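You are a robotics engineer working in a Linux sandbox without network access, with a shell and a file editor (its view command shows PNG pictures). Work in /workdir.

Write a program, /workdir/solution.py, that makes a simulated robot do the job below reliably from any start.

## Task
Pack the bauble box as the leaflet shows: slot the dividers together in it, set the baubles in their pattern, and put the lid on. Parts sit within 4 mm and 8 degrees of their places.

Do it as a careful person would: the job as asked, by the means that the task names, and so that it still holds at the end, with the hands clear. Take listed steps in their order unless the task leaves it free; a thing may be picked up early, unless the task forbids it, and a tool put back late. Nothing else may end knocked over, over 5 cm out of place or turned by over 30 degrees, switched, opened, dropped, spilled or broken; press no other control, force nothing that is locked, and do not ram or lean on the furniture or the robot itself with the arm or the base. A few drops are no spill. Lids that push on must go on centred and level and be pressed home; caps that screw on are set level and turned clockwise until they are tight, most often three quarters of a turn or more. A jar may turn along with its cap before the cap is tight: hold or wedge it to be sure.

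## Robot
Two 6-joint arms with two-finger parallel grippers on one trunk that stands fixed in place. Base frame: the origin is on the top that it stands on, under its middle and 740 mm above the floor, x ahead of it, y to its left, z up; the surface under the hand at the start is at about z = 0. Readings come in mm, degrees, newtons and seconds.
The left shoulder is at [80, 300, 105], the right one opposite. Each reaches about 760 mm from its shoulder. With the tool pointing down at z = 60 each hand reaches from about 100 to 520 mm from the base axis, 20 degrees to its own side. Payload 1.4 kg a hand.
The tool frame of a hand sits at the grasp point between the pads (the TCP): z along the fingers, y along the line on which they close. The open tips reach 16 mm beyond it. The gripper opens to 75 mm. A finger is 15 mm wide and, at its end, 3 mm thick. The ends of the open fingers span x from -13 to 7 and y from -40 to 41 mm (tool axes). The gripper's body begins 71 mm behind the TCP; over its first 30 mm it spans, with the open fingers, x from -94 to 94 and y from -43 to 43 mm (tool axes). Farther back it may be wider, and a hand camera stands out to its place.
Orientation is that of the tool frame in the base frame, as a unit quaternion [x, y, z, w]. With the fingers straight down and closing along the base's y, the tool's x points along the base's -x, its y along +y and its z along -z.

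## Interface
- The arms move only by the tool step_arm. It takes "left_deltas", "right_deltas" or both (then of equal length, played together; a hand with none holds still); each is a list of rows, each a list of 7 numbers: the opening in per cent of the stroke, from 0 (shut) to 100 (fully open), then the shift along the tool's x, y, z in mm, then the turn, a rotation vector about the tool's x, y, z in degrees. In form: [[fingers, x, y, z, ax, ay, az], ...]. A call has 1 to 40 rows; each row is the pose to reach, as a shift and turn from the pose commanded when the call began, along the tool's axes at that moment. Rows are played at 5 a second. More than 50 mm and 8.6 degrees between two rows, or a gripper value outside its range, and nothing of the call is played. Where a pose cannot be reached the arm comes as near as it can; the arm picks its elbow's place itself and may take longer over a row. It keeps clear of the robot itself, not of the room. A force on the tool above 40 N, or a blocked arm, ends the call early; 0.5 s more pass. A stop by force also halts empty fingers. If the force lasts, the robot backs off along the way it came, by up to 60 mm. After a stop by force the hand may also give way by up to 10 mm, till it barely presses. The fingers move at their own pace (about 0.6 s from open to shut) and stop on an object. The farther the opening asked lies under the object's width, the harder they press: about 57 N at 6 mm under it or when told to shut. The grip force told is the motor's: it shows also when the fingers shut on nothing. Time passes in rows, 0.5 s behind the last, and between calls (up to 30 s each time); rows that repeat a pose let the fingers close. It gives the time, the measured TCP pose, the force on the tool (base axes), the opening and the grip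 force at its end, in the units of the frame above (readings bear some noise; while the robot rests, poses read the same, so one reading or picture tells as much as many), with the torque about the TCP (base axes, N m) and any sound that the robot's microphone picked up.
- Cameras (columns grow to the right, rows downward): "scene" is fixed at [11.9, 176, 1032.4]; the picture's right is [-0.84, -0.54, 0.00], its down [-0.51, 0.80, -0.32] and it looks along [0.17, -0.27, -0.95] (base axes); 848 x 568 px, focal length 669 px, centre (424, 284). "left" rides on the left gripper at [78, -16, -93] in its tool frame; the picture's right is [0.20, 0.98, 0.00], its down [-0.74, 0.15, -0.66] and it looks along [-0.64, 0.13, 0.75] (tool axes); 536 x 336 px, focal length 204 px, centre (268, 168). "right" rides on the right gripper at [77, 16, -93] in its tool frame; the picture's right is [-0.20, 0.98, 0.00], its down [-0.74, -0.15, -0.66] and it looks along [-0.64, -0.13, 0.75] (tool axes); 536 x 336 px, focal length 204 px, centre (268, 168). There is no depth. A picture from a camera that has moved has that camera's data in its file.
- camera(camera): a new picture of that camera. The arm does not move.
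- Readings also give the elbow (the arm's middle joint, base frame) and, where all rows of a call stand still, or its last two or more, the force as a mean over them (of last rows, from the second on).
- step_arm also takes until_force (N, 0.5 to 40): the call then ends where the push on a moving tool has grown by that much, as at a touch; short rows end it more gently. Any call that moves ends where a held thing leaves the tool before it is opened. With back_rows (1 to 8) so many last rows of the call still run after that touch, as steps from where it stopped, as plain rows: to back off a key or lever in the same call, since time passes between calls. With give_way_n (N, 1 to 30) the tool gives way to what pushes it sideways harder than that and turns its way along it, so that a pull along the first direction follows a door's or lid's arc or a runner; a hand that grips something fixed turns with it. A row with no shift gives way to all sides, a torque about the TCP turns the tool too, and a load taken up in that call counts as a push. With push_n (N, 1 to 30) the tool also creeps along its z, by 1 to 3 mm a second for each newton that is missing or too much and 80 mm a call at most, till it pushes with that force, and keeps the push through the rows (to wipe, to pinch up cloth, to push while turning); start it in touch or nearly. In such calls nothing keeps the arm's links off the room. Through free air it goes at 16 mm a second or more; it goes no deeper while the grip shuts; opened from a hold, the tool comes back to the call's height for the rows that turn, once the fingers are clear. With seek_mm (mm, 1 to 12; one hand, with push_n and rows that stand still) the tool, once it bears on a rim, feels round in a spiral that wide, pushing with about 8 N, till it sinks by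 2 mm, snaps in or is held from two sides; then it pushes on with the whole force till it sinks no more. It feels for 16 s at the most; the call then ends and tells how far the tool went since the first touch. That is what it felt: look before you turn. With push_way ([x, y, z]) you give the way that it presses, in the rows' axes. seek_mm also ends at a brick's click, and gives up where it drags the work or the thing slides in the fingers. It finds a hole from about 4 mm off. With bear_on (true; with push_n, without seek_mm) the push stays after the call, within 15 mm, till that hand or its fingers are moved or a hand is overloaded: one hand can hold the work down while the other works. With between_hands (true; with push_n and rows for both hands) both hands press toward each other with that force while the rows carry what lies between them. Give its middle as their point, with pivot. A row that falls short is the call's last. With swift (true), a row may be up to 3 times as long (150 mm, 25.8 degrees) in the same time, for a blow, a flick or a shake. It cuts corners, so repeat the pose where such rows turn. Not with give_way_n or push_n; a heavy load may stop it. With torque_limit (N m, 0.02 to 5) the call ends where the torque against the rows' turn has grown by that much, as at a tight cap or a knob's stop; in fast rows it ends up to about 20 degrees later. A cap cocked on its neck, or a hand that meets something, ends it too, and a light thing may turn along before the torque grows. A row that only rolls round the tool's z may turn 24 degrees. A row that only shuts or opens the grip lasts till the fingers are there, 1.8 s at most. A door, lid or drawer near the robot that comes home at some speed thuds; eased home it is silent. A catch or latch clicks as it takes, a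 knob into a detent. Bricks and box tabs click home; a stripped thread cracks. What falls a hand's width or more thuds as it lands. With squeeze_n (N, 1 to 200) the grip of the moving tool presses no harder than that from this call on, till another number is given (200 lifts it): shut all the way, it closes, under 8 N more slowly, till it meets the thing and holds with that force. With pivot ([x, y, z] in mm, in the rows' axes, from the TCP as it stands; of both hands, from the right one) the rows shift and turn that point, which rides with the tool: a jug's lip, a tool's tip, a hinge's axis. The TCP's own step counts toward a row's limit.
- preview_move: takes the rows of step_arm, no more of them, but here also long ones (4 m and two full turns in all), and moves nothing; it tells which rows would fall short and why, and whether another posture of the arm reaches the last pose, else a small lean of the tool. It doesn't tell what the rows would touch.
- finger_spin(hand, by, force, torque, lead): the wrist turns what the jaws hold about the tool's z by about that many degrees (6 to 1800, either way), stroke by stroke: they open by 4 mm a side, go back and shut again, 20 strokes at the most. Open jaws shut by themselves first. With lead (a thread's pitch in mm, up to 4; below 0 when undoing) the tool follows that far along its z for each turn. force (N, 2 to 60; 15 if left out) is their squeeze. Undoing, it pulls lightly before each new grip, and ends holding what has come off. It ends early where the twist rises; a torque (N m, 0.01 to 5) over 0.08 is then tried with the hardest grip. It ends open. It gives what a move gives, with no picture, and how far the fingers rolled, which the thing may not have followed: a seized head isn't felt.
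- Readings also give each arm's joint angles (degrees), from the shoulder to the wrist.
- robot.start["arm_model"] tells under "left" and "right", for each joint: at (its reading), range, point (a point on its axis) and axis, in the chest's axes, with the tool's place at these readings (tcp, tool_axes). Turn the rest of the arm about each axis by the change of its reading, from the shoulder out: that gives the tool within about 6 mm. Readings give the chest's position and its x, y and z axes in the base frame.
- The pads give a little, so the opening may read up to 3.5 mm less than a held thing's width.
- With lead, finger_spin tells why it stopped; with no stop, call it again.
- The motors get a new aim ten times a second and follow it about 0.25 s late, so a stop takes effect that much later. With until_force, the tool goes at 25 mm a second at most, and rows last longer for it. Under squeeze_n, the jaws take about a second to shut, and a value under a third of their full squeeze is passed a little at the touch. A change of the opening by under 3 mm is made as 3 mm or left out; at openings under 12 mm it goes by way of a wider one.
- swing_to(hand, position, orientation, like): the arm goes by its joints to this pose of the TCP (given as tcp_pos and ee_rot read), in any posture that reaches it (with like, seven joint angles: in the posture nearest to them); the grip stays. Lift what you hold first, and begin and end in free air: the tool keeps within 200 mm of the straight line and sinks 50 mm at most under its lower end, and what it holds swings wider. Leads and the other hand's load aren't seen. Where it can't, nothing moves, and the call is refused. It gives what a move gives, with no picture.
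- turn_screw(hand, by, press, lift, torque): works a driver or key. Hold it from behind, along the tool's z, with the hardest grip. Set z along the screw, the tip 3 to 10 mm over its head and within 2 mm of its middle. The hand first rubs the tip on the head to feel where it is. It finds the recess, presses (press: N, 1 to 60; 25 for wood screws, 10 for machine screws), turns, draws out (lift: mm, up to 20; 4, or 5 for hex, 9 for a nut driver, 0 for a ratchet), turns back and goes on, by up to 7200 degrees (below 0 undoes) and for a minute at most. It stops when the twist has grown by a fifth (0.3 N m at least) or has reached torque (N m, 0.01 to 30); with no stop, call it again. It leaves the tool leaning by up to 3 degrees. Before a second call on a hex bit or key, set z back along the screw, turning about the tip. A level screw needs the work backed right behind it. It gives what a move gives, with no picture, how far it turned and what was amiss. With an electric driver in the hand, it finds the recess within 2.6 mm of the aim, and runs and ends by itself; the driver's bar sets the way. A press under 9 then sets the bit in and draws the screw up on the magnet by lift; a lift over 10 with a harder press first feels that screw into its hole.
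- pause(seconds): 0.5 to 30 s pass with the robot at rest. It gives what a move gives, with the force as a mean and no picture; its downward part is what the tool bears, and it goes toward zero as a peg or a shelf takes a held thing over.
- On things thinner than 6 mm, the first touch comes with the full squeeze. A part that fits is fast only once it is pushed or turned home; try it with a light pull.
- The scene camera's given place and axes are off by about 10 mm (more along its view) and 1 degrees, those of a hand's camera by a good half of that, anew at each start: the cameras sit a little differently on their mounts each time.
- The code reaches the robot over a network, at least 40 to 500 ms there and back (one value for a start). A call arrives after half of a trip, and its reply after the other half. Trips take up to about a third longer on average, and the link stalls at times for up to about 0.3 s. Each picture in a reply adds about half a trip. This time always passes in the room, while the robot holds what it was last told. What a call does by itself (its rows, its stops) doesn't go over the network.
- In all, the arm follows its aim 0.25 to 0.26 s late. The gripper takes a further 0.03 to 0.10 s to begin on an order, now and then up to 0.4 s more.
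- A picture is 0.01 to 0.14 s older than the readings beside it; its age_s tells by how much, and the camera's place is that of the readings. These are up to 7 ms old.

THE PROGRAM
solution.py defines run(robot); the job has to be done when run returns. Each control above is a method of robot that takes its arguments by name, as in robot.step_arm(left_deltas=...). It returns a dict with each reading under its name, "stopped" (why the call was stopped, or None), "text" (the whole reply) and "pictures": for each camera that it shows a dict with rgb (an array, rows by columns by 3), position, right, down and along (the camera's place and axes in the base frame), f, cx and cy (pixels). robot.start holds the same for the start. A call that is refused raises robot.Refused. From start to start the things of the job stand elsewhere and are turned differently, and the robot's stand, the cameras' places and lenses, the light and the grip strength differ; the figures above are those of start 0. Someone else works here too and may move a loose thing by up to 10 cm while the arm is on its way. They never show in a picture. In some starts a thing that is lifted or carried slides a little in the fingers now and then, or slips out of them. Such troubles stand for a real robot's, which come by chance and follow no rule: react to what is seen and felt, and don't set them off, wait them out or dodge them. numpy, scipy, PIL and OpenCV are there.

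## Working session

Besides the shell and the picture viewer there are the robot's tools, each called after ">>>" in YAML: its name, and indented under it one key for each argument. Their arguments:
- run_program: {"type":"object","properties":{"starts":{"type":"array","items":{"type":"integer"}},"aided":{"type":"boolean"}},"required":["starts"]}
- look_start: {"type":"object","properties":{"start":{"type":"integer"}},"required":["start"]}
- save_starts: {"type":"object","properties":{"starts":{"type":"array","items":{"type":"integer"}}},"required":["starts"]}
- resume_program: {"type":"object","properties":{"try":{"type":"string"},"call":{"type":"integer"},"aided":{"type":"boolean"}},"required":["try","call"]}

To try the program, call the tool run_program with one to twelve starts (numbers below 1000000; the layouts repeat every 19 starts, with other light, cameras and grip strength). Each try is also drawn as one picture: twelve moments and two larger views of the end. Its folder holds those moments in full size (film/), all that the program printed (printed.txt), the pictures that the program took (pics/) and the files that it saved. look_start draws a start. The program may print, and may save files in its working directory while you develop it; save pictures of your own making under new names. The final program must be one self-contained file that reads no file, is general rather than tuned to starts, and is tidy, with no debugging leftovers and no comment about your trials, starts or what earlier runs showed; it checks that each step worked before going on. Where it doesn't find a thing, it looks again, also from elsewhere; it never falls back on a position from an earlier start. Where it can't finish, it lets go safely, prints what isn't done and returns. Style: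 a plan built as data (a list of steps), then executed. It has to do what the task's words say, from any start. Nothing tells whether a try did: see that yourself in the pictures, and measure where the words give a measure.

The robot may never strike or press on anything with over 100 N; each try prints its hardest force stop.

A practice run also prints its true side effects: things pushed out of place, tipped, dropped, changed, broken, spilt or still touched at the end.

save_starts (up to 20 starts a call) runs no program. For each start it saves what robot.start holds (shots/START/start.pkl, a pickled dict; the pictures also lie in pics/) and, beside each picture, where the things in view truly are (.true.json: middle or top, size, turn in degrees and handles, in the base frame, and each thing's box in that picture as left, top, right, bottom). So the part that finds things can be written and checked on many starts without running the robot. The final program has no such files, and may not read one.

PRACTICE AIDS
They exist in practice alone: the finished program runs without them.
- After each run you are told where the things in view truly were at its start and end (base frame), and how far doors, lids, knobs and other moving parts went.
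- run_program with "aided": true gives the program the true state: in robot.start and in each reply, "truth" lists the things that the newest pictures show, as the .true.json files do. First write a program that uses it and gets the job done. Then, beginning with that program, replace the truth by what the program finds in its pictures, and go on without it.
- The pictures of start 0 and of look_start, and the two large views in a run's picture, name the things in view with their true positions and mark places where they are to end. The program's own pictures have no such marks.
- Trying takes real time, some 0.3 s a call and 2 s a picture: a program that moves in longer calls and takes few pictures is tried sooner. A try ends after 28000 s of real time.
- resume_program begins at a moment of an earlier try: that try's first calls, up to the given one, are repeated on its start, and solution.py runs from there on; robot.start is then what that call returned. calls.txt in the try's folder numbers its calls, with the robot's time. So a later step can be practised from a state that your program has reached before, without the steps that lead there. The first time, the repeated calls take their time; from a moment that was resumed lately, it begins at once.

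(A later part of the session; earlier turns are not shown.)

View /workdir/tmp/z.png

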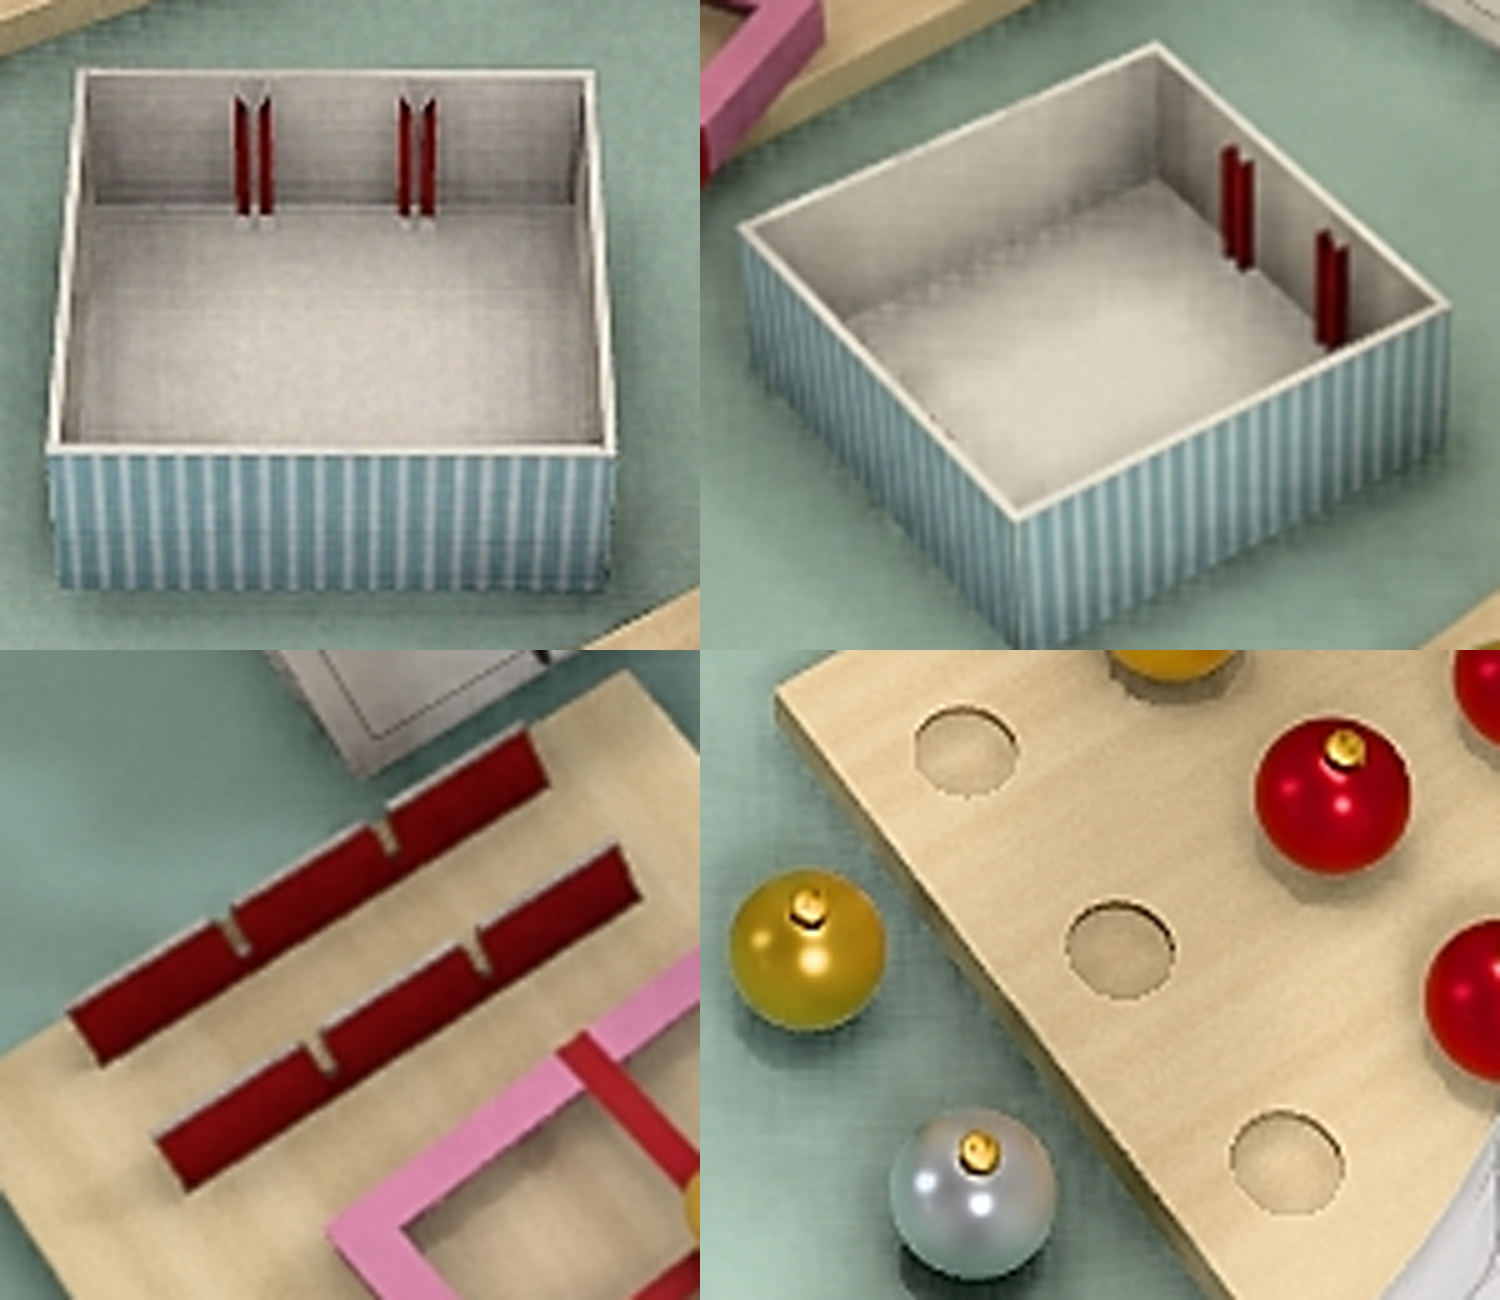

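```bash
cd /workdir; mkdir -p src
cat > src/kin.py <<'E'
import numpy as np
from scipy.spatial.transform import Rotation


def rot(vec):
    """Rotation matrix of a rotation vector given in degrees."""
    return Rotation.from_rotvec(np.radians(vec)).as_matrix()


def rotvec(matrix):
    return np.degrees(Rotation.from_matrix(matrix).as_rotvec())


def frame(turn=None, place=(0, 0, 0)):
    out = np.eye(4)
    if turn is not None:
        out[:3, :3] = turn
    out[:3, 3] = place
    return out


def inverse(pose):
    return frame(pose[:3, :3].T, -pose[:3, :3].T @ pose[:3, 3])


def apply(pose, points):
    return np.asarray(points, float) @ pose[:3, :3].T + pose[:3, 3]
E
python3 - <<'E'
import pickle,numpy as np,sys
sys.path.insert(0,'/workdir/src')
from kin import *
np.set_printoptions(precision=2,suppress=True,linewidth=150)
for i in (0,5):
  s=pickle.load(open(f'/workdir/shots/{i}/start.pkl','rb'))
  for side in ('left','right'):
    m=s['arm_model'][side]
    at=np.array(m['at']);P=np.array(m['point']);A=np.array(m['axis'])
    q=np.array([0,0,0,90,90,90,0.])
    T=np.eye(4);out=[]
    for j in range(7):
        if j==2: continue
        out.append((apply(T,P[j]),T[:3,:3]@A[j]))
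        R=rot(A[j]/np.linalg.norm(A[j])*(q[j]-at[j]))
        T=T@frame(R,P[j]-R@P[j])
    print(side)
    for o in out: print('  ',*o)
    print('  tcp',apply(T,m['tcp']),(T[:3,:3]@np.array(m['tool_axes']).T).T.ravel())
E
```

```text
left
   [ 60.  300.  -40.9] [ 0.  0. -1.]
   [ 80.   299.98  -0.  ] [0. 1. 0.]
   [ 80.02 300.01 264.01] [ 0.  1. -0.]
   [325.   300.   323.99] [ 0.  1. -0.]
   [364.56 299.94 250.01] [ 1. -0. -0.]
   [324.99 299.99 214.67] [-0. -0.  1.]
  tcp [281.04 300.02  83.71] [-1. -0.  0. -0.  1.  0.  0.  0. -1.]
right
   [  60.  -300.   -40.9] [0. 0. 1.]
   [  80.   -299.97   -0.  ] [-0.  1.  0.]
   [  80.01 -299.94  264.  ] [-0.  1.  0.]
   [ 325.   -299.95  324.04] [-0.  1.  0.]
   [ 364.5  -299.96  250.07] [-1. -0.  0.]
   [ 325.03 -300.04  214.79] [ 0. -0. -1.]
  tcp [ 280.98 -300.04   83.73] [-1. -0.  0. -0.  1. -0.  0. -0. -1.]
left
   [ 60.  300.  -40.9] [ 0.  0. -1.]
   [ 80.   299.96  -0.  ] [0. 1. 0.]
   [ 79.95 299.96 264.04] [0. 1. 0.]
   [324.95 299.93 324.08] [0. 1. 0.]
   [364.42 300.03 250.09] [ 1. -0.  0.]
   [324.97 299.95 214.77] [-0.  0.  1.]
  tcp [280.94 299.94  83.75] [-1.  0. -0.  0.  1. -0.  0. -0. -1.]
right
   [  60.  -300.   -40.9] [0. 0. 1.]
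   [  80.   -299.95    0.  ] [-0.  1.  0.]
   [  79.96 -299.96  263.99] [-0.  1. -0.]
   [ 324.98 -299.99  324.  ] [-0.  1.  0.]
   [ 364.5  -299.98  250.05] [-1. -0.  0.]
   [ 324.97 -300.03  214.68] [-0. -0. -1.]
  tcp [ 280.92 -300.02   83.77] [-1.  0.  0. -0.  1. -0. -0. -0. -1.]
```

```bash
cd /workdir; cat src/kin.py > solution.py; cat >> solution.py <<'E'

import time, os, pickle
def run(robot):
    print(os.getcwd(), os.listdir('.'), os.cpu_count(), [a for a in dir(robot) if not a.startswith('_')])
    print('workdir seen', os.path.exists('/workdir/src/kin.py'))
    def show(tag, r, t0):
        print(tag, 'wall %.2f' % (time.time()-t0), 't', r.get('t'), 'pics', list(r.get('pictures', {})), r.get('stopped'))
    s = robot.start
    print(s.keys())
    t0=time.time(); r = robot.step_arm(left_deltas=[[100,0,0,-30,0,0,0],[100,0,0,-60,0,0,0]]); show('step', r, t0)
    print(r['text']); print({k:type(v) for k,v in r.items()}); print(type(r['pictures']))
    t0=time.time()
    for c,p in r['pictures'].items(): print(c, type(p), p['rgb'].shape, time.time()-t0)
    t0=time.time(); r = robot.step_arm(left_deltas=[[100,0,0,1,0,0,0]]); show('step', r, t0)
    t0=time.time(); r = robot.step_arm(left_deltas=[[100,0,0,1,0,0,0]]); show('step', r, t0)
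    t0=time.time(); r = robot.pause(seconds=0.5); show('pause', r, t0); print(r['text'])
    t0=time.time(); r = robot.camera(camera='left'); show('cam', r, t0); print(r['text'], r.keys())
    t0=time.time(); r = robot.preview_move(left_deltas=[[100,-200,0,0,0,0,0]]); show('prev', r, t0); print(r['text'], r.keys())
    box=[t for t in s['truth'] if t['name']=='bauble box'][0] if isinstance(s['truth'],list) else None
    print(s['truth'] if box is None else box)
    t0=time.time(); r = robot.swing_to(hand='left', position=[300,130,130], orientation=[0,1,0,0]); show('swing', r, t0); print(r['text'])
    t0=time.time(); r = robot.camera(camera='left'); show('cam', r, t0)
    t0=time.time(); r = robot.step_arm(left_deltas=[[0,0,0,0,0,0,0]]); show('step', r, t0); print(r['text'])
    t0=time.time(); r = robot.step_arm(left_deltas=[[0,0,0,0,0,0,0]], right_deltas=[[0,0,0,0,0,0,0]]); show('step', r, t0)
E
```

```text
(no output)
```

>>> run_program:
  starts: [16]
  aided: true

```text
start 16: the program ran to its end; ended at 8 s after 10 calls; force stops 0; side effects: none; picture: runs/003_start16/film.png
truly, at the start (base frame, mm): bauble box middle [270.0, 130.0, 27.0], turned 58.0 degrees; red divider middle [374.0, 398.0, 26.0], turned -92.0 degrees; red divider middle [421.0, 396.0, 26.0], turned -92.0 degrees; green divider middle [376.0, -93.0, 26.0], turned -88.0 degrees; green divider middle [424.0, -92.0, 26.0], turned -88.0 degrees; silver bauble middle [116.0, -161.0, 21.0], turned -128.0 degrees; gold bauble middle [192.0, -35.0, 33.0], turned -88.0 degrees; gold bauble middle [97.0, 3.0, 21.0], turned 30.0 degrees; gold bauble middle [254.0, -33.0, 33.0], turned -88.0 degrees; red bauble middle [256.0, -97.0, 33.0], turned -88.0 degrees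; red bauble middle [316.0, -31.0, 33.0], turned -88.0 degrees; red bauble middle [258.0, -161.0, 33.0], turned -88.0 degrees; red bauble middle [318.0, -95.0, 33.0], turned -88.0 degrees; window lid middle [218.0, 404.0, 37.0], turned -167.0 degrees; parts board middle [302.0, 400.0, 8.0], turned -92.0 degrees; box leaflet middle [566.0, 179.0, 133.0], turned -90.0 degrees
truly, at the end (base frame, mm): bauble box middle [270.0, 130.0, 27.0], turned 58.0 degrees; red divider middle [374.0, 398.0, 26.0], turned -92.0 degrees; red divider middle [421.0, 396.0, 26.0], turned -92.0 degrees; green divider middle [376.0, -93.0, 26.0], turned -88.0 degrees; green divider middle [424.0, -92.0, 26.0], turned -88.0 degrees; silver bauble middle [116.0, -161.0, 21.0], turned -128.0 degrees; gold bauble middle [192.0, -35.0, 33.0], turned -88.0 degrees; gold bauble middle [97.0, 3.0, 21.0], turned 30.0 degrees; gold bauble middle [254.0, -33.0, 33.0], turned -88.0 degrees; red bauble middle [256.0, -97.0, 33.0], turned -88.0 degrees; red bauble middle [316.0, -31.0, 33.0], turned -88.0 degrees; red bauble middle [258.0, -161.0, 33.0], turned -88.0 degrees; red bauble middle [318.0, -95.0, 33.0], turned -88.0 degrees; window lid middle [218.0, 404.0, 37.0], turned -167.0 degrees; parts board middle [304.0, -96.0, 8.0], turned -88.0 degrees; box leaflet middle [566.0, 179.0, 133.0], turned -90.0 degrees
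0.22, 0.06]
right_torque: [0.01, 0.0, 0.02]
right_opening: 75.0
right_grasp_force: 0.0
right_joint angles: [0.6, 26.3, 0.0, 73.8, 81.8, 89.5, 0.1]
right_elbow: [197.0, -299.0, 341.9]
chest position: [-0.0, 0.1, 105.0]
chest axes: [[1.0, 0.0, 0.0], [0.0, 1.0, 0.0], [0.0, 0.0, 1.0]]
cam wall 0.93 t None pics ['left'] None
taken dict_keys(['stopped', 'text', 'taken', 'truth', 'pictures'])
prev wall 0.31 t None pics [] None
left hand would fall short: row 1 (row 1: joint 4 at its end (1 is at the shoulder); short by 191.0 mm and 0.0 degrees; no clear posture reaches the last pose from here; it does with the tool turned by [0.0, -30.0, 0.0] degrees about the base axes) dict_keys(['stopped', 'text', 'left hand would fall short', 'truth', 'pictures'])
{'name': 'bauble box', 'centre': [270.0, 130.0, 27.0], 'size': [144.0, 144.0, 54.0], 'yaw': 58.0, 'tilt': 0, 'foot_top_z': [0.0, 54.0]}
swing wall 1.17 t 5.3 pics [] None
t: 5.3
left_tcp_pos: [301.9, 127.9, 129.3]
left_ee_rot: [0.0, 1.0, -0.004, -0.002]
left_force: [5.3, -3.1, 2.1]
left_torque: [-0.04, 0.03, -0.05]
left_opening: 75.0
left_grasp_force: 0.1
left_joint angles: [30.7, 13.5, 0.0, 88.5, 78.0, 89.5, 30.8]
left_elbow: [130.0, 258.1, 362.2]
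right_tcp_pos: [396.9, -295.6, 119.1]
right_ee_rot: [-0.003, 1.0, 0.004, -0.017]
right_force: [1.6, 0.2, 0.6]
right_torque: [0.0, -0.02, 0.0]
right_opening: 75.0
right_grasp_force: 0.1
right_joint angles: [0.5, 26.3, 0.0, 73.8, 81.8, 89.5, 0.1]
right_elbow: [197.0, -299.0, 341.9]
chest position: [-0.0, 0.1, 105.0]
chest axes: [[1.0, 0.0, 0.0], [0.0, 1.0, 0.0], [0.0, 0.0, 1.0]]
cam wall 1.29 t None pics ['left'] None
step wall 1.09 t 6.7 pics [] None
t: 6.7
left_tcp_pos: [301.2, 127.4, 129.1]
left_ee_rot: [0.002, 1.0, -0.004, -0.004]
left_force: [1.6, -0.8, 1.3]
left_mean force: [1.29, -0.79, 0.47]
left_torque: [-0.03, 0.0, -0.02]
left_opening: 0.0
left_grasp_force: 39.6
left_joint angles: [30.9, 13.6, 0.0, 88.5, 78.0, 89.4, 30.7]
left_elbow: [130.0, 258.1, 362.2]
right_tcp_pos: [396.9, -295.3, 119.1]
right_ee_rot: [-0.003, 1.0, 0.004, -0.017]
right_force: [-0.1, 0.2, -0.1]
right_mean force: [0.16, 0.16, -0.26]
right_torque: [0.0, 0.01, -0.02]
right_opening: 75.0
right_grasp_force: 0.0
right_joint angles: [0.5, 26.3, 0.0, 73.8, 81.8, 89.5, 0.1]
right_elbow: [197.0, -299.0, 341.9]
left joints allow a turn about the tool's z of: [160.0, -90.0]
chest position: [-0.0, 0.1, 105.0]
chest axes: [[1.0, 0.0, 0.0], [0.0, 1.0, 0.0], [0.0, 0.0, 1.0]]
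step wall 1.37 t 8.1 pics [] None
```

```bash
cd /workdir; ls -R runs/003_start16; cat runs/003_start16/calls.txt; head -c 3500 runs/003_start16/printed.txt
```

```text
runs/003_start16:
calls.txt
film
film.png
pics
printed.txt
solution.py

runs/003_start16/film:
00_0s.png
01_0s.png
02_0s.png
03_5s.png
04_5s.png
05_5s.png
06_5s.png
07_5s.png
08_5s.png
09_8s.png
10_8s.png
11_8s.png

runs/003_start16/pics:
000_left.json
000_left.png
000_right.json
000_right.png
000_scene.json
000_scene.png
005_left.json
005_left.png
009_left.json
009_left.png
1 1.0 s step_arm
2 1.8 s step_arm
3 2.7 s step_arm
4 3.8 s pause
5 3.9 s camera
6 4.1 s preview_move
7 5.3 s swing_to
8 5.4 s camera
9 6.7 s step_arm
10 8.1 s step_arm
/workdir/runs/003_start16 ['.link', 'solution.py', 'printed.txt', 'pics'] 2 ['Refused', 'start']
workdir seen True
dict_keys(['stopped', 'text', 't', 'left_tcp_pos', 'left_ee_rot', 'left_force', 'left_torque', 'left_opening', 'left_grasp_force', 'left_joint angles', 'left_elbow', 'right_tcp_pos', 'right_ee_rot', 'right_force', 'right_torque', 'right_opening', 'right_grasp_force', 'right_joint angles', 'right_elbow', 'chest position', 'chest axes', 'truth', 'pictures', 'arm_model'])
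step wall 0.93 t 1.0 pics [] None
t: 1.0
left_tcp_pos: [395.3, 295.4, 150.0]
left_ee_rot: [-0.001, 1.0, -0.003, -0.006]
left_force: [-5.1, 0.2, -2.2]
left_torque: [0.01, -0.04, -0.03]
left_opening: 75.0
left_grasp_force: 0.1
left_joint angles: [0.6, 25.6, 0.0, 67.5, 87.6, 89.7, 0.6]
left_elbow: [194.0, 299.0, 343.0]
left hand out of reach, approached as far as the arm can: row 2 (row 2: joint 4 at its end (1 is at the shoulder); short by 24.0 mm and 0.0 degrees)
right_tcp_pos: [396.9, -295.3, 119.1]
right_ee_rot: [-0.003, 1.0, 0.004, -0.017]
right_force: [-0.5, -0.3, -0.2]
right_torque: [-0.03, 0.01, 0.0]
right_opening: 75.0
right_grasp_force: 0.0
right_joint angles: [0.6, 26.3, 0.0, 73.8, 81.8, 89.5, 0.1]
right_elbow: [197.0, -299.0, 341.9]
left joints allow a turn about the tool's z of: [120.0, -120.0]
chest position: [-0.0, 0.1, 105.0]
chest axes: [[1.0, 0.0, 0.0], [0.0, 1.0, 0.0], [0.0, 0.0, 1.0]]
{'stopped': <class 'NoneType'>, 'text': <class 'str'>, 't': <class 'float'>, 'left_tcp_pos': <class 'list'>, 'left_ee_rot': <class 'list'>, 'left_force': <class 'list'>, 'left_torque': <class 'list'>, 'left_opening': <class 'float'>, 'left_grasp_force': <class 'float'>, 'left_joint angles': <class 'list'>, 'left_elbow': <class 'list'>, 'left hand out of reach, approached as far as the arm can': <class 'str'>, 'right_tcp_pos': <class 'list'>, 'right_ee_rot': <class 'list'>, 'right_force': <class 'list'>, 'right_torque': <class 'list'>, 'right_opening': <class 'float'>, 'right_grasp_force': <class 'float'>, 'right_joint angles': <class 'list'>, 'right_elbow': <class 'list'>, "left joints allow a turn about the tool's z of": <class 'list'>, 'chest position': <class 'list'>, 'chest axes': <class 'list'>, 'truth': <class 'list'>, 'pictures': <class 'dict'>}
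<class 'dict'>
step wall 0.69 t 1.8 pics [] None
step wall 0.77 t 2.7 pics [] None
pause wall 0.94 t 3.8 pics [] None
t: 3.8
left_tcp_pos: [395.7, 295.5, 149.0]
left_ee_rot: [-0.001, 1.0, -0.003, -0.007]
left_force: [-3.3, -0.1, -1.7]
left_mean force: [-3.85, 0.11, -1.74]
left_torque: [-0.01, -0.02, -0.04]
left_opening: 75.0
left_grasp_force: 0.0
left_joint angles: [0.6, 25.8, 0.0, 67.4, 87.5, 89.7, 0.6]
left_elbow: [195.2, 299.0, 343.0]
right_tcp_pos: [396.9, -295.3, 119.1]
right_ee_rot: [-0.003, 1.0, 0.004, -0.017]
right_force: [-1.0, -0.1, -0.1]
right_mean force: [0.11, 0.22, 0.06]
right_torque: [0.01, 0.0, 0.02]
right_opening: 75.0
right_grasp_force: 0.0
right_joint angles: [0.6, 26.3, 0.0, 73.8, 81.8, 89.5, 0.1]
right_elbow: [197.0, -299.0, 341.9]
chest position: [-0.0, 0.1, 105.0]
chest axes: [[1.0, 0.0, 0.0], [0.0, 1.0, 0.0], [0.0, 0.0, 1.0]]
cam wall 0.93 t None pics ['left'] None
taken dict_keys(['stopped', 'text', 'taken', 'truth', 'pictures'])
prev wall 0.31 t None pics [] None
left hand would fall short: row 1 (row 1: joint 4 at its end (1 is at the shoulder); short by 191.0 mm and 0.0 degrees; no clear posture reaches the last pose from here; it does with the tool turned by [0.0, -30.0, 0.0] degrees a
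```

```bash
cd /workdir
cat >> src/kin.py <<'E'


def unit(vec):
    return np.asarray(vec, float) / np.linalg.norm(vec)


def wrap(angle, period=360.0):
    return (angle + period / 2) % period - period / 2


def rx(angle):
    c, s = np.cos(np.radians(angle)), np.sin(np.radians(angle))
    return np.array([[1, 0, 0], [0, c, -s], [0, s, c]])


def ry(angle):
    c, s = np.cos(np.radians(angle)), np.sin(np.radians(angle))
    return np.array([[c, 0, s], [0, 1, 0], [-s, 0, c]])


def rz(angle):
    c, s = np.cos(np.radians(angle)), np.sin(np.radians(angle))
    return np.array([[c, -s, 0], [s, c, 0], [0, 0, 1]])


DOWN = np.diag([-1.0, 1.0, -1.0])


def hand_turn(heading, pitch=0.0, lean=0.0):
    """Tool axes: the camera looks along the heading; pitch swings the fingertips that way."""
    return rz(heading) @ rx(lean) @ ry(-pitch) @ DOWN


class Chain:
    """Closed-form kinematics of one arm."""

    UPPER, FORE, WRIST = 264.0, np.array([245.0, 60.0]), 74.0
    WRIST_IN_TOOL = np.array([-44.0, 0.0, -166.3])

    def __init__(self, side):
        self.sign = -1.0 if side == "left" else 1.0
        self.base = np.array([60.0, -300.0 * self.sign, 105.0])
        self.low = np.array([-148.0, -88, 2, -88, 2, -118])
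        self.high = np.array([173.0, 118, 175, 88, 178, 118])

    def solve(self, pose):
        wrist = apply(pose, self.WRIST_IN_TOOL) - self.base
        bearing = np.degrees(np.arctan2(wrist[1], wrist[0]))
        m = rz(-bearing) @ pose[:3, :3] @ DOWN
        pitch = np.degrees(np.arctan2(m[0, 2], m[2, 2]))
        lean = -np.degrees(np.arcsin(np.clip(m[1, 2], -1, 1)))
        roll = np.degrees(np.arctan2(m[1, 0], m[1, 1]))
        out = np.hypot(wrist[0], wrist[1]) - 20.0 + self.WRIST * np.sin(np.radians(pitch))
        up = wrist[2] + self.WRIST * np.cos(np.radians(pitch))
        span, fore = np.hypot(out, up), np.hypot(*self.FORE)
        if not abs(self.UPPER - fore) + 1 < span < self.UPPER + fore:
            return None
        at_shoulder = np.degrees(np.arccos((self.UPPER ** 2 + span ** 2 - fore ** 2) / (2 * self.UPPER * span)))
        at_elbow = np.degrees(np.arccos((self.UPPER ** 2 + fore ** 2 - span ** 2) / (2 * self.UPPER * fore)))
        q2 = np.degrees(np.arctan2(out, up)) - at_shoulder
        q3 = 180.0 - at_elbow + np.degrees(np.arctan2(self.FORE[1], self.FORE[0]))
        return np.array([self.sign * bearing, q2, q3, pitch + 180.0 - q2 - q3,
                         90.0 - self.sign * lean, -self.sign * roll])

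    def margin(self, pose):
        q = self.solve(pose)
        if q is None:
            return -90.0
        return min(np.min(q - self.low), np.min(self.high - q), (q[2] - 25.0) / 2)

    def links(self, q):
        turn = rz(self.sign * q[0])
        shoulder = self.base + turn @ [20.0, 0, 0]
        elbow = shoulder + turn @ ry(q[1]) @ [0, 0, self.UPPER]
        hinge = elbow + turn @ ry(q[1] + q[2] - 90) @ [self.FORE[0], 0, self.FORE[1]]
        turn = turn @ ry(q[1] + q[2] + q[3] - 180)
        wrist = hinge + turn @ [0, 0, -self.WRIST]
        axes = turn @ rx(-self.sign * (q[4] - 90)) @ rz(-self.sign * q[5]) @ DOWN
        return [shoulder, elbow, hinge, wrist], frame(axes, wrist - axes @ self.WRIST_IN_TOOL)
E
cat > src/exp.py <<'E'

import pickle, time
class XArm:
    def __init__(s, robot, side, log):
        s.robot, s.side, s.log = robot, side, log
        s.chain = Chain(side); s.r = robot.start; s.cmd = s.pose(); s.open = 75.0
    def pose(s):
        return frame(Rotation.from_quat(s.r[s.side+'_ee_rot']).as_matrix(), s.r[s.side+'_tcp_pos'])
    def q(s): return np.delete(s.r[s.side+'_joint angles'], 2)
    def swing(s, T):
        q = s.chain.solve(T)
        if s.chain.margin(T) < 0: print('  ! margin', s.chain.margin(T), q)
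        try:
            s.r = s.robot.swing_to(hand=s.side, position=T[:3,3].tolist(), orientation=Rotation.from_matrix(T[:3,:3]).as_quat().tolist(), like=np.insert(q,2,0).tolist())
            s.cmd = T.copy()
        except s.robot.Refused as e:
            print('refused', e); return False
        s.note('swing'); return True
    def note(s, tag):
        P = s.pose(); d = P[:3,3]-s.cmd[:3,3]
        extra=[l for l in s.r['text'].split('\n') if not any(l.startswith(p) for p in ('left_','right_','chest','t:','left joints','right joints'))]
        print(tag, 't', s.r['t'], 'pos', P[:3,3], 'err', d, 'rot', rotvec(P[:3,:3]@s.cmd[:3,:3].T), 'F', s.r[s.side+'_force'], 'o', s.r[s.side+'_opening'], s.r[s.side+'_grasp_force'], s.r['stopped'] or '', *extra)
    def lin(s, T=None, opening=None, step=15.0, hold=0, tag='lin', **kw):
        if T is None: T = s.cmd
        if opening is not None: s.open = opening
        D = inverse(s.cmd) @ T; rv = rotvec(D[:3,:3])
        n = int(max(1, np.ceil(np.linalg.norm(D[:3,3])/step), np.ceil(np.linalg.norm(rv)/7)))
        rows = [[s.open/0.75, *(D[:3,3]*k/n), *(rv*k/n)] for k in range(1, n+1)]
        rows += [rows[-1]]*hold
        s.r = s.robot.step_arm(**{s.side+'_deltas': [[float(x) for x in r] for r in rows]}, **kw)
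        s.cmd = T.copy(); s.note(tag)
    def shift(s, d, **kw):
        T = s.cmd.copy(); T[:3,3] += d; s.lin(T, **kw)
    def look(s, tag, cam=None):
        cam = cam or s.side
        r = s.robot.camera(camera=cam)
        s.log.append(dict(tag=tag, cam=cam, pic=r['pictures'][cam], truth=r.get('truth'), reading={k:v for k,v in s.r.items() if k not in ('pictures','truth','text')}, cmd=s.cmd.copy()))
        pickle.dump(s.log, open('log.pkl','wb'))
        return r
def things(r, name): return [t for t in r['truth'] if t['name']==name]
np.set_printoptions(precision=1, suppress=True, linewidth=200)
E
cat src/kin.py src/exp.py > solution.py; cat >> solution.py <<'E'
def run(robot):
    log=[]; L=XArm(robot,'left',log); R=XArm(robot,'right',log)
    print(L.chain.solve(L.pose()), L.q(), R.chain.solve(R.pose()), R.q())
    box=things(robot.start,'bauble box')[0]; c=np.array(box['centre'])
    L.lin(opening=0,hold=2); L.look('shut')
    L.lin(opening=36,hold=2); L.look('half')
    L.lin(opening=75,hold=2)
    for h,p,z,back in [(box['yaw']-90,0,140,0),(box['yaw']-180,0,140,0),(box['yaw']-180,0,100,0),(box['yaw']-135,0,120,-30),(box['yaw'],0,120,0),(box['yaw']-90,0,90,0)]:
        T=frame(hand_turn(h,p),[c[0]-back*np.cos(np.radians(h)),c[1]-back*np.sin(np.radians(h)),z])
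        if L.swing(T): L.look('box'); print(L.q(), L.chain.solve(L.pose()))
    for d in [(1,0,0)]*5+[(-1,0,0)]*6+[(0,1,0)]*5+[(0,-1,0)]*6+[(0,0,1)]*4+[(0,0,-1)]*5:
        L.shift(d,tag=str(d))
    L.r=robot.pause(seconds=2); L.note('pause')
    L.shift((0,0,40))
    d=min(things(robot.start,'red divider'),key=lambda t:t['centre'][0])
    h=wrap(d['yaw'],180)
    T=frame(hand_turn(h,0),[*d['centre'][:2],110]); L.swing(T); L.look('div')
    L.lin(opening=36); L.shift((0,0,-40)); L.look('div'); L.shift((0,0,-24)); L.look('div')
    L.lin(opening=0,hold=3); L.look('grip'); L.look('grip','scene')
    L.shift((0,0,70),step=10); L.look('held')
    for h in (box['yaw']-90,box['yaw']-180):
        L.swing(frame(hand_turn(h,0),[c[0],c[1],115])); L.look('heldbox')
    L.look('heldbox','scene')
E
```

```text
(no output)
```

>>> run_program:
  starts: [16]
  aided: true

```text
start 16: the program ran to its end; ended at 56 s after 67 calls; force stops 0; side effects: baubles red strip0 is still touched; picture: runs/004_start16/film.png
truly, at the start (base frame, mm): bauble box middle [270.0, 130.0, 27.0], turned 58.0 degrees; red divider middle [374.0, 398.0, 26.0], turned -92.0 degrees; red divider middle [421.0, 396.0, 26.0], turned -92.0 degrees; green divider middle [376.0, -93.0, 26.0], turned -88.0 degrees; green divider middle [424.0, -92.0, 26.0], turned -88.0 degrees; silver bauble middle [116.0, -161.0, 21.0], turned -128.0 degrees; gold bauble middle [192.0, -35.0, 33.0], turned -88.0 degrees; gold bauble middle [97.0, 3.0, 21.0], turned 30.0 degrees; gold bauble middle [254.0, -33.0, 33.0], turned -88.0 degrees; red bauble middle [256.0, -97.0, 33.0], turned -88.0 degrees; red bauble middle [316.0, -31.0, 33.0], turned -88.0 degrees; red bauble middle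 [258.0, -161.0, 33.0], turned -88.0 degrees; red bauble middle [318.0, -95.0, 33.0], turned -88.0 degrees; window lid middle [218.0, 404.0, 37.0], turned -167.0 degrees; parts board middle [302.0, 400.0, 8.0], turned -92.0 degrees; box leaflet middle [566.0, 179.0, 133.0], turned -90.0 degrees
truly, at the end (base frame, mm): bauble box middle [181.0, 163.0, 27.0], turned 59.0 degrees; red divider middle [277.0, 130.0, 96.0], turned 58.0 degrees; green divider middle [376.0, -93.0, 26.0], turned -88.0 degrees; green divider middle [424.0, -92.0, 26.0], turned -88.0 degrees; silver bauble middle [116.0, -161.0, 21.0], turned -128.0 degrees; gold bauble middle [192.0, -35.0, 33.0], turned -88.0 degrees; gold bauble middle [97.0, 3.0, 21.0], turned 30.0 degrees; gold bauble middle [320.0, -159.0, 33.0], turned -88.0 degrees; gold bauble middle [254.0, -33.0, 33.0], turned -88.0 degrees; red bauble middle [256.0, -97.0, 33.0], turned -88.0 degrees; red bauble middle [316.0, -31.0, 33.0], turned -88.0 degrees; red bauble middle [258.0, -161.0, 33.0], turned -88.0 degrees; red bauble middle [318.0, -95.0, 33.0], turned -88.0 degrees; window lid middle [217.0, 404.0, 37.0], turned -167.0 degrees; parts board middle [304.0, -96.0, 8.0], turned -88.0 degrees; box leaflet middle [566.0, 179.0, 133.0], turned -90.0 degrees
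0.4  0.6 -0. ] F [0.5, 0.0, 0.4] o 75.0 0.1 
(0, -1, 0) t 30.2 pos [268.2 132.2  88.4] err [-0.8  1.2 -1.6] rot [ 0.4  0.6 -0. ] F [-0.2, 0.0, -0.1] o 75.0 0.0 
(0, -1, 0) t 31.0 pos [268.2 132.1  88.5] err [-0.8  2.1 -1.5] rot [ 0.4  0.6 -0. ] F [0.3, -0.1, -0.7] o 75.0 0.0 
(0, -1, 0) t 31.9 pos [267.6 131.6  88.3] err [-1.4  2.6 -1.7] rot [ 0.4  0.6 -0. ] F [-0.4, -0.1, 0.0] o 75.0 0.1 
(0, 0, 1) t 32.7 pos [267.6 131.7  88.4] err [-1.4  2.7 -2.6] rot [ 0.4  0.6 -0. ] F [-0.1, 1.2, -1.3] o 75.0 0.0 
(0, 0, 1) t 33.5 pos [267.5 130.8  89.2] err [-1.5  1.8 -2.8] rot [ 0.3  0.5 -0. ] F [-1.4, 1.8, -1.3] o 75.0 0.0 
(0, 0, 1) t 34.3 pos [267.8 130.7  90.2] err [-1.2  1.7 -2.8] rot [ 0.3  0.5 -0. ] F [-1.2, 1.2, -1.7] o 75.0 0.1 
(0, 0, 1) t 35.2 pos [267.8 130.6  91.2] err [-1.2  1.6 -2.8] rot [ 0.3  0.5 -0. ] F [-1.3, 2.4, -1.8] o 75.0 0.1 
(0, 0, -1) t 36.0 pos [268.  130.4  91.2] err [-1.   1.4 -1.8] rot [ 0.3  0.5 -0. ] F [0.1, 1.3, -1.1] o 75.0 0.0 
(0, 0, -1) t 36.8 pos [268.1 130.3  91.1] err [-0.9  1.3 -0.9] rot [ 0.2  0.4 -0.2] F [-0.4, 1.7, 0.2] o 75.0 0.1 
(0, 0, -1) t 37.6 pos [268.2 130.1  91.1] err [-0.8  1.1  0.1] rot [ 0.2  0.4 -0.2] F [1.0, 1.0, 0.3] o 75.0 0.1 
(0, 0, -1) t 38.5 pos [268.7 130.1  90.7] err [-0.3  1.1  0.7] rot [ 0.2  0.3 -0. ] F [0.8, -0.1, 1.0] o 75.0 0.1 
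(0, 0, -1) t 39.3 pos [269.3 129.   90.3] err [0.3 0.  1.3] rot [-0.1  0.1 -0.2] F [3.6, -1.5, 2.0] o 75.0 0.0 
pause t 41.9 pos [269.2 129.1  90.2] err [0.2 0.1 1.2] rot [ 0.   0.1 -0.2] F [1.3, -1.0, 1.8] o 75.0 0.1 
lin t 43.1 pos [268.2 130.2 124.3] err [-0.8  1.2 -4.7] rot [ 0.6  0.9 -0.2] F [0.0, 0.6, -2.8] o 75.0 0.0 
swing t 44.7 pos [372.3 397.9 110. ] err [-1.7 -0.1  0. ] rot [ 0.6 -0.  -0.3] F [-4.9, -2.6, -1.9] o 75.0 0.0 
lin t 45.9 pos [372.5 397.6 110.2] err [-1.5 -0.4  0.2] rot [ 0.3 -0.  -0.3] F [-2.7, -2.2, -1.5] o 36.0 0.1 
lin t 47.2 pos [374.9 399.3  74.9] err [0.9 1.3 4.9] rot [ 0.5 -0.5 -0.3] F [4.0, 1.0, 2.2] o 36.0 0.0 
lin t 48.4 pos [374.6 398.8  50.8] err [0.6 0.8 4.8] rot [ 0.5 -0.3 -0.3] F [0.4, 0.6, 0.7] o 36.0 0.1 
lin t 50.2 pos [375.9 398.4  49. ] err [1.9 0.4 3. ] rot [ 0.5 -0.8  0.1] F [0.5, 0.5, 1.3] o 1.4 55.5 
lin t 52.7 pos [373.1 397.2 108.4] err [-0.9 -0.8 -7.6] rot [-0.2  0.9  0.4] F [-0.4, -0.5, -3.1] o 1.4 54.8 
swing t 54.4 pos [273.4 126.1 112.9] err [ 3.4 -3.9 -2.1] rot [-0.9  0.   0.6] F [4.4, -3.1, 1.0] o 1.4 54.8 
swing t 56.0 pos [271.8 130.  114.7] err [ 1.8  0.  -0.3] rot [0.  0.4 0.7] F [0.1, -0.2, 1.1] o 1.4 55.7
```

```bash
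cd /workdir; head -42 runs/004_start16/printed.txt | cut -c1-170; cat > tmp/sheet.py <<'E'
import pickle,sys,cv2,numpy as np
def sheet(ims,path,cols=3):
    h=max(i.shape[0] for i in ims);w=max(i.shape[1] for i in ims)
    rows=-(-len(ims)//cols)
    out=np.zeros((rows*h,cols*w,3),np.uint8)
    for k,i in enumerate(ims): out[k//cols*h:k//cols*h+i.shape[0],k%cols*w:k%cols*w+i.shape[1]]=i
    cv2.imwrite(path,out)
if __name__=='__main__':
    log=pickle.load(open(sys.argv[1]+'/log.pkl','rb'))
    sel=eval(sys.argv[2]) if len(sys.argv)>2 else range(len(log))
    sc=float(sys.argv[3]) if len(sys.argv)>3 else 1
    ims=[]
    for k in sel:
        e=log[k]; im=cv2.resize(e['pic']['rgb'][...,::-1],(int(536*sc),int(336*sc)),interpolation=cv2.INTER_CUBIC if e['cam']!='scene' else cv2.INTER_AREA)
        cv2.putText(im,f"{k} {e['tag']}",(4,im.shape[0]-6),0,.6,(0,255,255),2); ims.append(im)
    sheet(ims,'/workdir/tmp/s.png',int(sys.argv[4]) if len(sys.argv)>4 else 3)
E
python3 tmp/sheet.py runs/004_start16 "range(2,17)"; python3 - <<'E'
import pickle
for k,e in enumerate(pickle.load(open('/workdir/runs/004_start16/log.pkl','rb'))):
    print(k,e['tag'],e['reading']['t'],[(t['centre'],t['yaw'],t['tilt']) for t in e['truth'] if t['name'] in('bauble box','red divider')])
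E
```

```text
[ 0.5 25.1 76.8 79.2 89.6  0.6] [ 0.5 25.2 76.7 79.3 89.7  0.6] [ 0.5 26.4 73.7 81.9 89.5  0.1] [ 0.5 26.3 73.8 81.8 89.5  0.1]
lin t 1.6 pos [395.5 295.4 112.6] err [ 0.  -0.2  0. ] rot [ 0.1 -0.  -0.1] F [0.6, -0.2, 0.6] o 0.0 42.3 
lin t 3.3 pos [395.5 295.3 112.6] err [ 0.  -0.3  0. ] rot [ 0.1 -0.  -0.1] F [0.2, 0.1, 0.1] o 36.0 0.0 
lin t 4.9 pos [395.5 295.2 112.6] err [ 0.  -0.4  0. ] rot [ 0.1 -0.  -0.1] F [0.1, -0.4, 0.3] o 75.0 0.1 
swing t 6.2 pos [273.5 126.9 138.4] err [ 3.5 -3.1 -1.6] rot [-0.8 -0.1  0.1] F [0.8, 0.2, -1.0] o 75.0 0.0 
[37.8  9.7 91.  78.8 89.4  5.8] [37.8  9.7 91.  78.8 89.5  5.9]
swing t 7.7 pos [271.6 130.2 139.5] err [ 1.6  0.2 -0.5] rot [0.1 0.5 0.7] F [0.4, 0.2, -0.2] o 75.0 0.2 
[ 47.6   2.1  99.1  79.1  89.8 -73.8] [ 47.5   2.2  99.   79.2  89.7 -73.8]
swing t 8.8 pos [271.6 129.4 102.1] err [ 1.6 -0.6  2.1] rot [-0.2  0.1  0.7] F [1.5, -0.9, 2.4] o 75.0 0.0 
[ 47.7   2.1 107.6  70.2  89.8 -73.6] [ 47.7   2.1 107.6  70.2  89.8 -73.7]
swing t 10.1 pos [274.  100.7 120.1] err [-2.7 -0.1  0.1] rot [-0.   0.2 -0.3] F [-5.0, 4.5, -2.7] o 75.0 0.0 
[ 47.2  12.6  91.7  75.8  89.9 -30.2] [ 47.2  12.7  91.6  75.8  89.9 -30.1]
swing t 11.9 pos [270.9 128.2 119.6] err [ 0.9 -1.8 -0.4] rot [ 0.2  0.4 -0.5] F [2.8, -2.9, 2.7] o 75.0 0.1 
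[ 29.9   0.  105.9  74.5  90.   87.3] [ 29.9   0.  105.8  74.6  90.   87.3]
swing t 13.4 pos [268.3 132.7  90.4] err [-1.7  2.7  0.4] rot [0.2 0.3 0.4] F [-4.3, 3.0, -2.3] o 75.0 0.1 
[ 37.7   9.3 102.5  68.6  89.9   6.2] [ 37.7   9.3 102.5  68.6  90.    6.2]
(1, 0, 0) t 14.4 pos [268.3 132.4  90.3] err [-2.7  2.4  0.3] rot [0.2 0.2 0.5] F [-2.2, 2.7, -0.2] o 75.0 0.1 
(1, 0, 0) t 15.3 pos [269.2 131.7  90.2] err [-2.8  1.7  0.2] rot [0.2 0.3 0.4] F [-2.5, 2.5, -1.8] o 75.0 0.2 
(1, 0, 0) t 16.1 pos [269.9 131.2  90.3] err [-3.1  1.2  0.3] rot [0.2 0.3 0.4] F [-2.2, 2.1, -2.2] o 75.0 0.0 
(1, 0, 0) t 16.9 pos [271.  131.2  90.2] err [-3.   1.2  0.2] rot [0.2 0.3 0.4] F [-2.9, 0.6, -2.1] o 75.0 0.0 
(1, 0, 0) t 17.8 pos [272.2 131.1  90. ] err [-2.8  1.1  0. ] rot [0.2 0.3 0.3] F [-1.8, 0.7, -1.7] o 75.0 0.2 
(-1, 0, 0) t 18.6 pos [271.9 130.7  90. ] err [-2.1  0.7  0. ] rot [0.1 0.2 0.2] F [0.0, 1.1, -0.1] o 75.0 0.0 
(-1, 0, 0) t 19.4 pos [271.7 130.2  90.2] err [-1.3  0.2  0.2] rot [0.1 0.2 0.1] F [1.2, -0.5, 0.3] o 75.0 0.0 
(-1, 0, 0) t 20.3 pos [271.7 130.3  90.2] err [-0.3  0.3  0.2] rot [0.1 0.2 0.1] F [0.9, -0.2, 0.4] o 75.0 0.1 
(-1, 0, 0) t 21.1 pos [271.7 130.4  90.2] err [0.7 0.4 0.2] rot [0.1 0.2 0.1] F [0.1, -0.4, -0.4] o 75.0 0.0 
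(-1, 0, 0) t 21.9 pos [271.4 130.1  90.2] err [1.4 0.1 0.2] rot [0.1 0.2 0.1] F [1.3, -0.3, 1.0] o 75.0 0.1 
(-1, 0, 0) t 22.8 pos [270.8 130.2  90.1] err [1.8 0.2 0.1] rot [ 0.2  0.3 -0. ] F [3.1, -0.9, 0.8] o 75.0 0.0 
(0, 1, 0) t 23.6 pos [270.3 130.6  89.5] err [ 1.3 -0.4 -0.5] rot [ 0.2  0.3 -0. ] F [2.9, -1.5, 0.9] o 75.0 0.1 
(0, 1, 0) t 24.4 pos [269.8 131.1  89.3] err [ 0.8 -0.9 -0.7] rot [ 0.2  0.4 -0. ] F [3.3, -2.2, 0.3] o 75.0 0.1 
(0, 1, 0) t 25.2 pos [269.4 132.   88.9] err [ 0.4 -1.  -1.1] rot [0.3 0.5 0.1] F [3.2, -1.6, 1.4] o 75.0 0.2 
(0, 1, 0) t 26.1 pos [269.3 132.4  88.7] err [ 0.3 -1.6 -1.3] rot [0.4 0.6 0.2] F [3.6, -1.9, 0.7] o 75.0 0.0 
(0, 1, 0) t 26.9 pos [268.9 133.4  88.5] err [-0.1 -1.6 -1.5] rot [0.4 0.6 0.2] F [2.4, -2.0, -0.1] o 75.0 0.1 
(0, -1, 0) t 27.7 pos [268.5 132.9  88.5] err [-0.5 -1.1 -1.5] rot [0.4 0.6 0.1] F [1.5, -1.2, 0.4] o 75.0 0.1 
(0, -1, 0) t 28.5 pos [268.4 132.9  88.5] err [-0.6 -0.1 -1.5] rot [0.4 0.6 0.1] F [2.6, -2.3, 0.8] o 75.0 0.1 
(0, -1, 0) t 29.4 pos [268.3 132.3  88.5] err [-0.7  0.3 -1.5] rot [ 0.4  0.6 -0. ] F [0.5, 0.0, 0.4] o 75.0 0.1 
(0, -1, 0) t 30.2 pos [268.2 132.2  88.4] err [-0.8  1.2 -1.6] rot [ 0.4  0.6 -0. ] F [-0.2, 0.0, -0.1] o 75.0 0.0 
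(0, -1, 0) t 31.0 pos [268.2 132.1  88.5] err [-0.8  2.1 -1.5] rot [ 0.4  0.6 -0. ] F [0.3, -0.1, -0.7] o 75.0 0.0 
(0, -1, 0) t 31.9 pos [267.6 131.6  88.3] err [-1.4  2.6 -1.7] rot [ 0.4  0.6 -0. ] F [-0.4, -0.1, 0.0] o 75.0 0.1 
(0, 0, 1) t 32.7 pos [267.6 131.7  88.4] err [-1.4  2.7 -2.6] rot [ 0.4  0.6 -0. ] F [-0.1, 1.2, -1.3] o 75.0 0.0 
(0, 0, 1) t 33.5 pos [267.5 130.8  89.2] err [-1.5  1.8 -2.8] rot [ 0.3  0.5 -0. ] F [-1.4, 1.8, -1.3] o 75.0 0.0 
(0, 0, 1) t 34.3 pos [267.8 130.7  90.2] err [-1.2  1.7 -2.8] rot [ 0.3  0.5 -0. ] F [-1.2, 1.2, -1.7] o 75.0 0.1 
(0, 0, 1) t 35.2 pos [267.8 130.6  91.2] err [-1.2  1.6 -2.8] rot [ 0.3  0.5 -0. ] F [-1.3, 2.4, -1.8] o 75.0 0.1 
0 shut 1.6 [([270.0, 130.0, 27.0], 58.0, 0), ([374.0, 398.0, 26.0], -92.0, 0), ([421.0, 396.0, 26.0], -92.0, 0)]
1 half 3.3 [([270.0, 130.0, 27.0], 58.0, 0), ([374.0, 398.0, 26.0], -92.0, 0), ([421.0, 396.0, 26.0], -92.0, 0)]
2 box 6.2 [([181.0, 163.0, 27.0], 59.0, 0), ([374.0, 398.0, 26.0], -92.0, 0), ([421.0, 396.0, 26.0], -92.0, 0)]
3 box 7.7 [([181.0, 163.0, 27.0], 59.0, 0), ([374.0, 398.0, 26.0], -92.0, 0), ([421.0, 396.0, 26.0], -92.0, 0)]
4 box 8.8 [([181.0, 163.0, 27.0], 59.0, 0), ([374.0, 398.0, 26.0], -92.0, 0), ([421.0, 396.0, 26.0], -92.0, 0)]
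5 box 10.1 [([181.0, 163.0, 27.0], 59.0, 0), ([374.0, 398.0, 26.0], -92.0, 0), ([421.0, 396.0, 26.0], -92.0, 0)]
6 box 11.9 [([181.0, 163.0, 27.0], 59.0, 0), ([374.0, 398.0, 26.0], -92.0, 0), ([421.0, 396.0, 26.0], -92.0, 0)]
7 box 13.4 [([181.0, 163.0, 27.0], 59.0, 0), ([374.0, 398.0, 26.0], -92.0, 0), ([421.0, 396.0, 26.0], -92.0, 0)]
8 div 44.7 [([181.0, 163.0, 27.0], 59.0, 0), ([374.0, 398.0, 26.0], -92.0, 0), ([421.0, 396.0, 26.0], -92.0, 0)]
9 div 47.2 [([181.0, 163.0, 27.0], 59.0, 0), ([374.0, 398.0, 26.0], -92.0, 0), ([421.0, 396.0, 26.0], -92.0, 0)]
10 div 48.4 [([181.0, 163.0, 27.0], 59.0, 0), ([374.0, 398.0, 26.0], -92.0, 0), ([421.0, 396.0, 26.0], -92.0, 0)]
11 grip 50.2 [([181.0, 163.0, 27.0], 59.0, 0), ([373.0, 398.0, 26.0], -93.0, 0), ([421.0, 396.0, 26.0], -92.0, 0)]
12 grip 50.2 [([181.0, 163.0, 27.0], 59.0, 0), ([373.0, 398.0, 26.0], -93.0, 0), ([421.0, 396.0, 26.0], -92.0, 0)]
13 held 52.7 [([181.0, 163.0, 27.0], 59.0, 0), ([370.0, 396.0, 85.0], -93.0, 1), ([421.0, 396.0, 26.0], -92.0, 0)]
14 heldbox 54.4 [([181.0, 163.0, 27.0], 59.0, 0), ([275.0, 126.0, 91.0], 148.0, 3), ([421.0, 396.0, 26.0], -92.0, 0)]
15 heldbox 56.0 [([181.0, 163.0, 27.0], 59.0, 0), ([277.0, 130.0, 96.0], 58.0, 7), ([421.0, 396.0, 26.0], -92.0, 0)]
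16 heldbox 56.0 [([181.0, 163.0, 27.0], 59.0, 0), ([277.0, 130.0, 96.0], 58.0, 7)]
```

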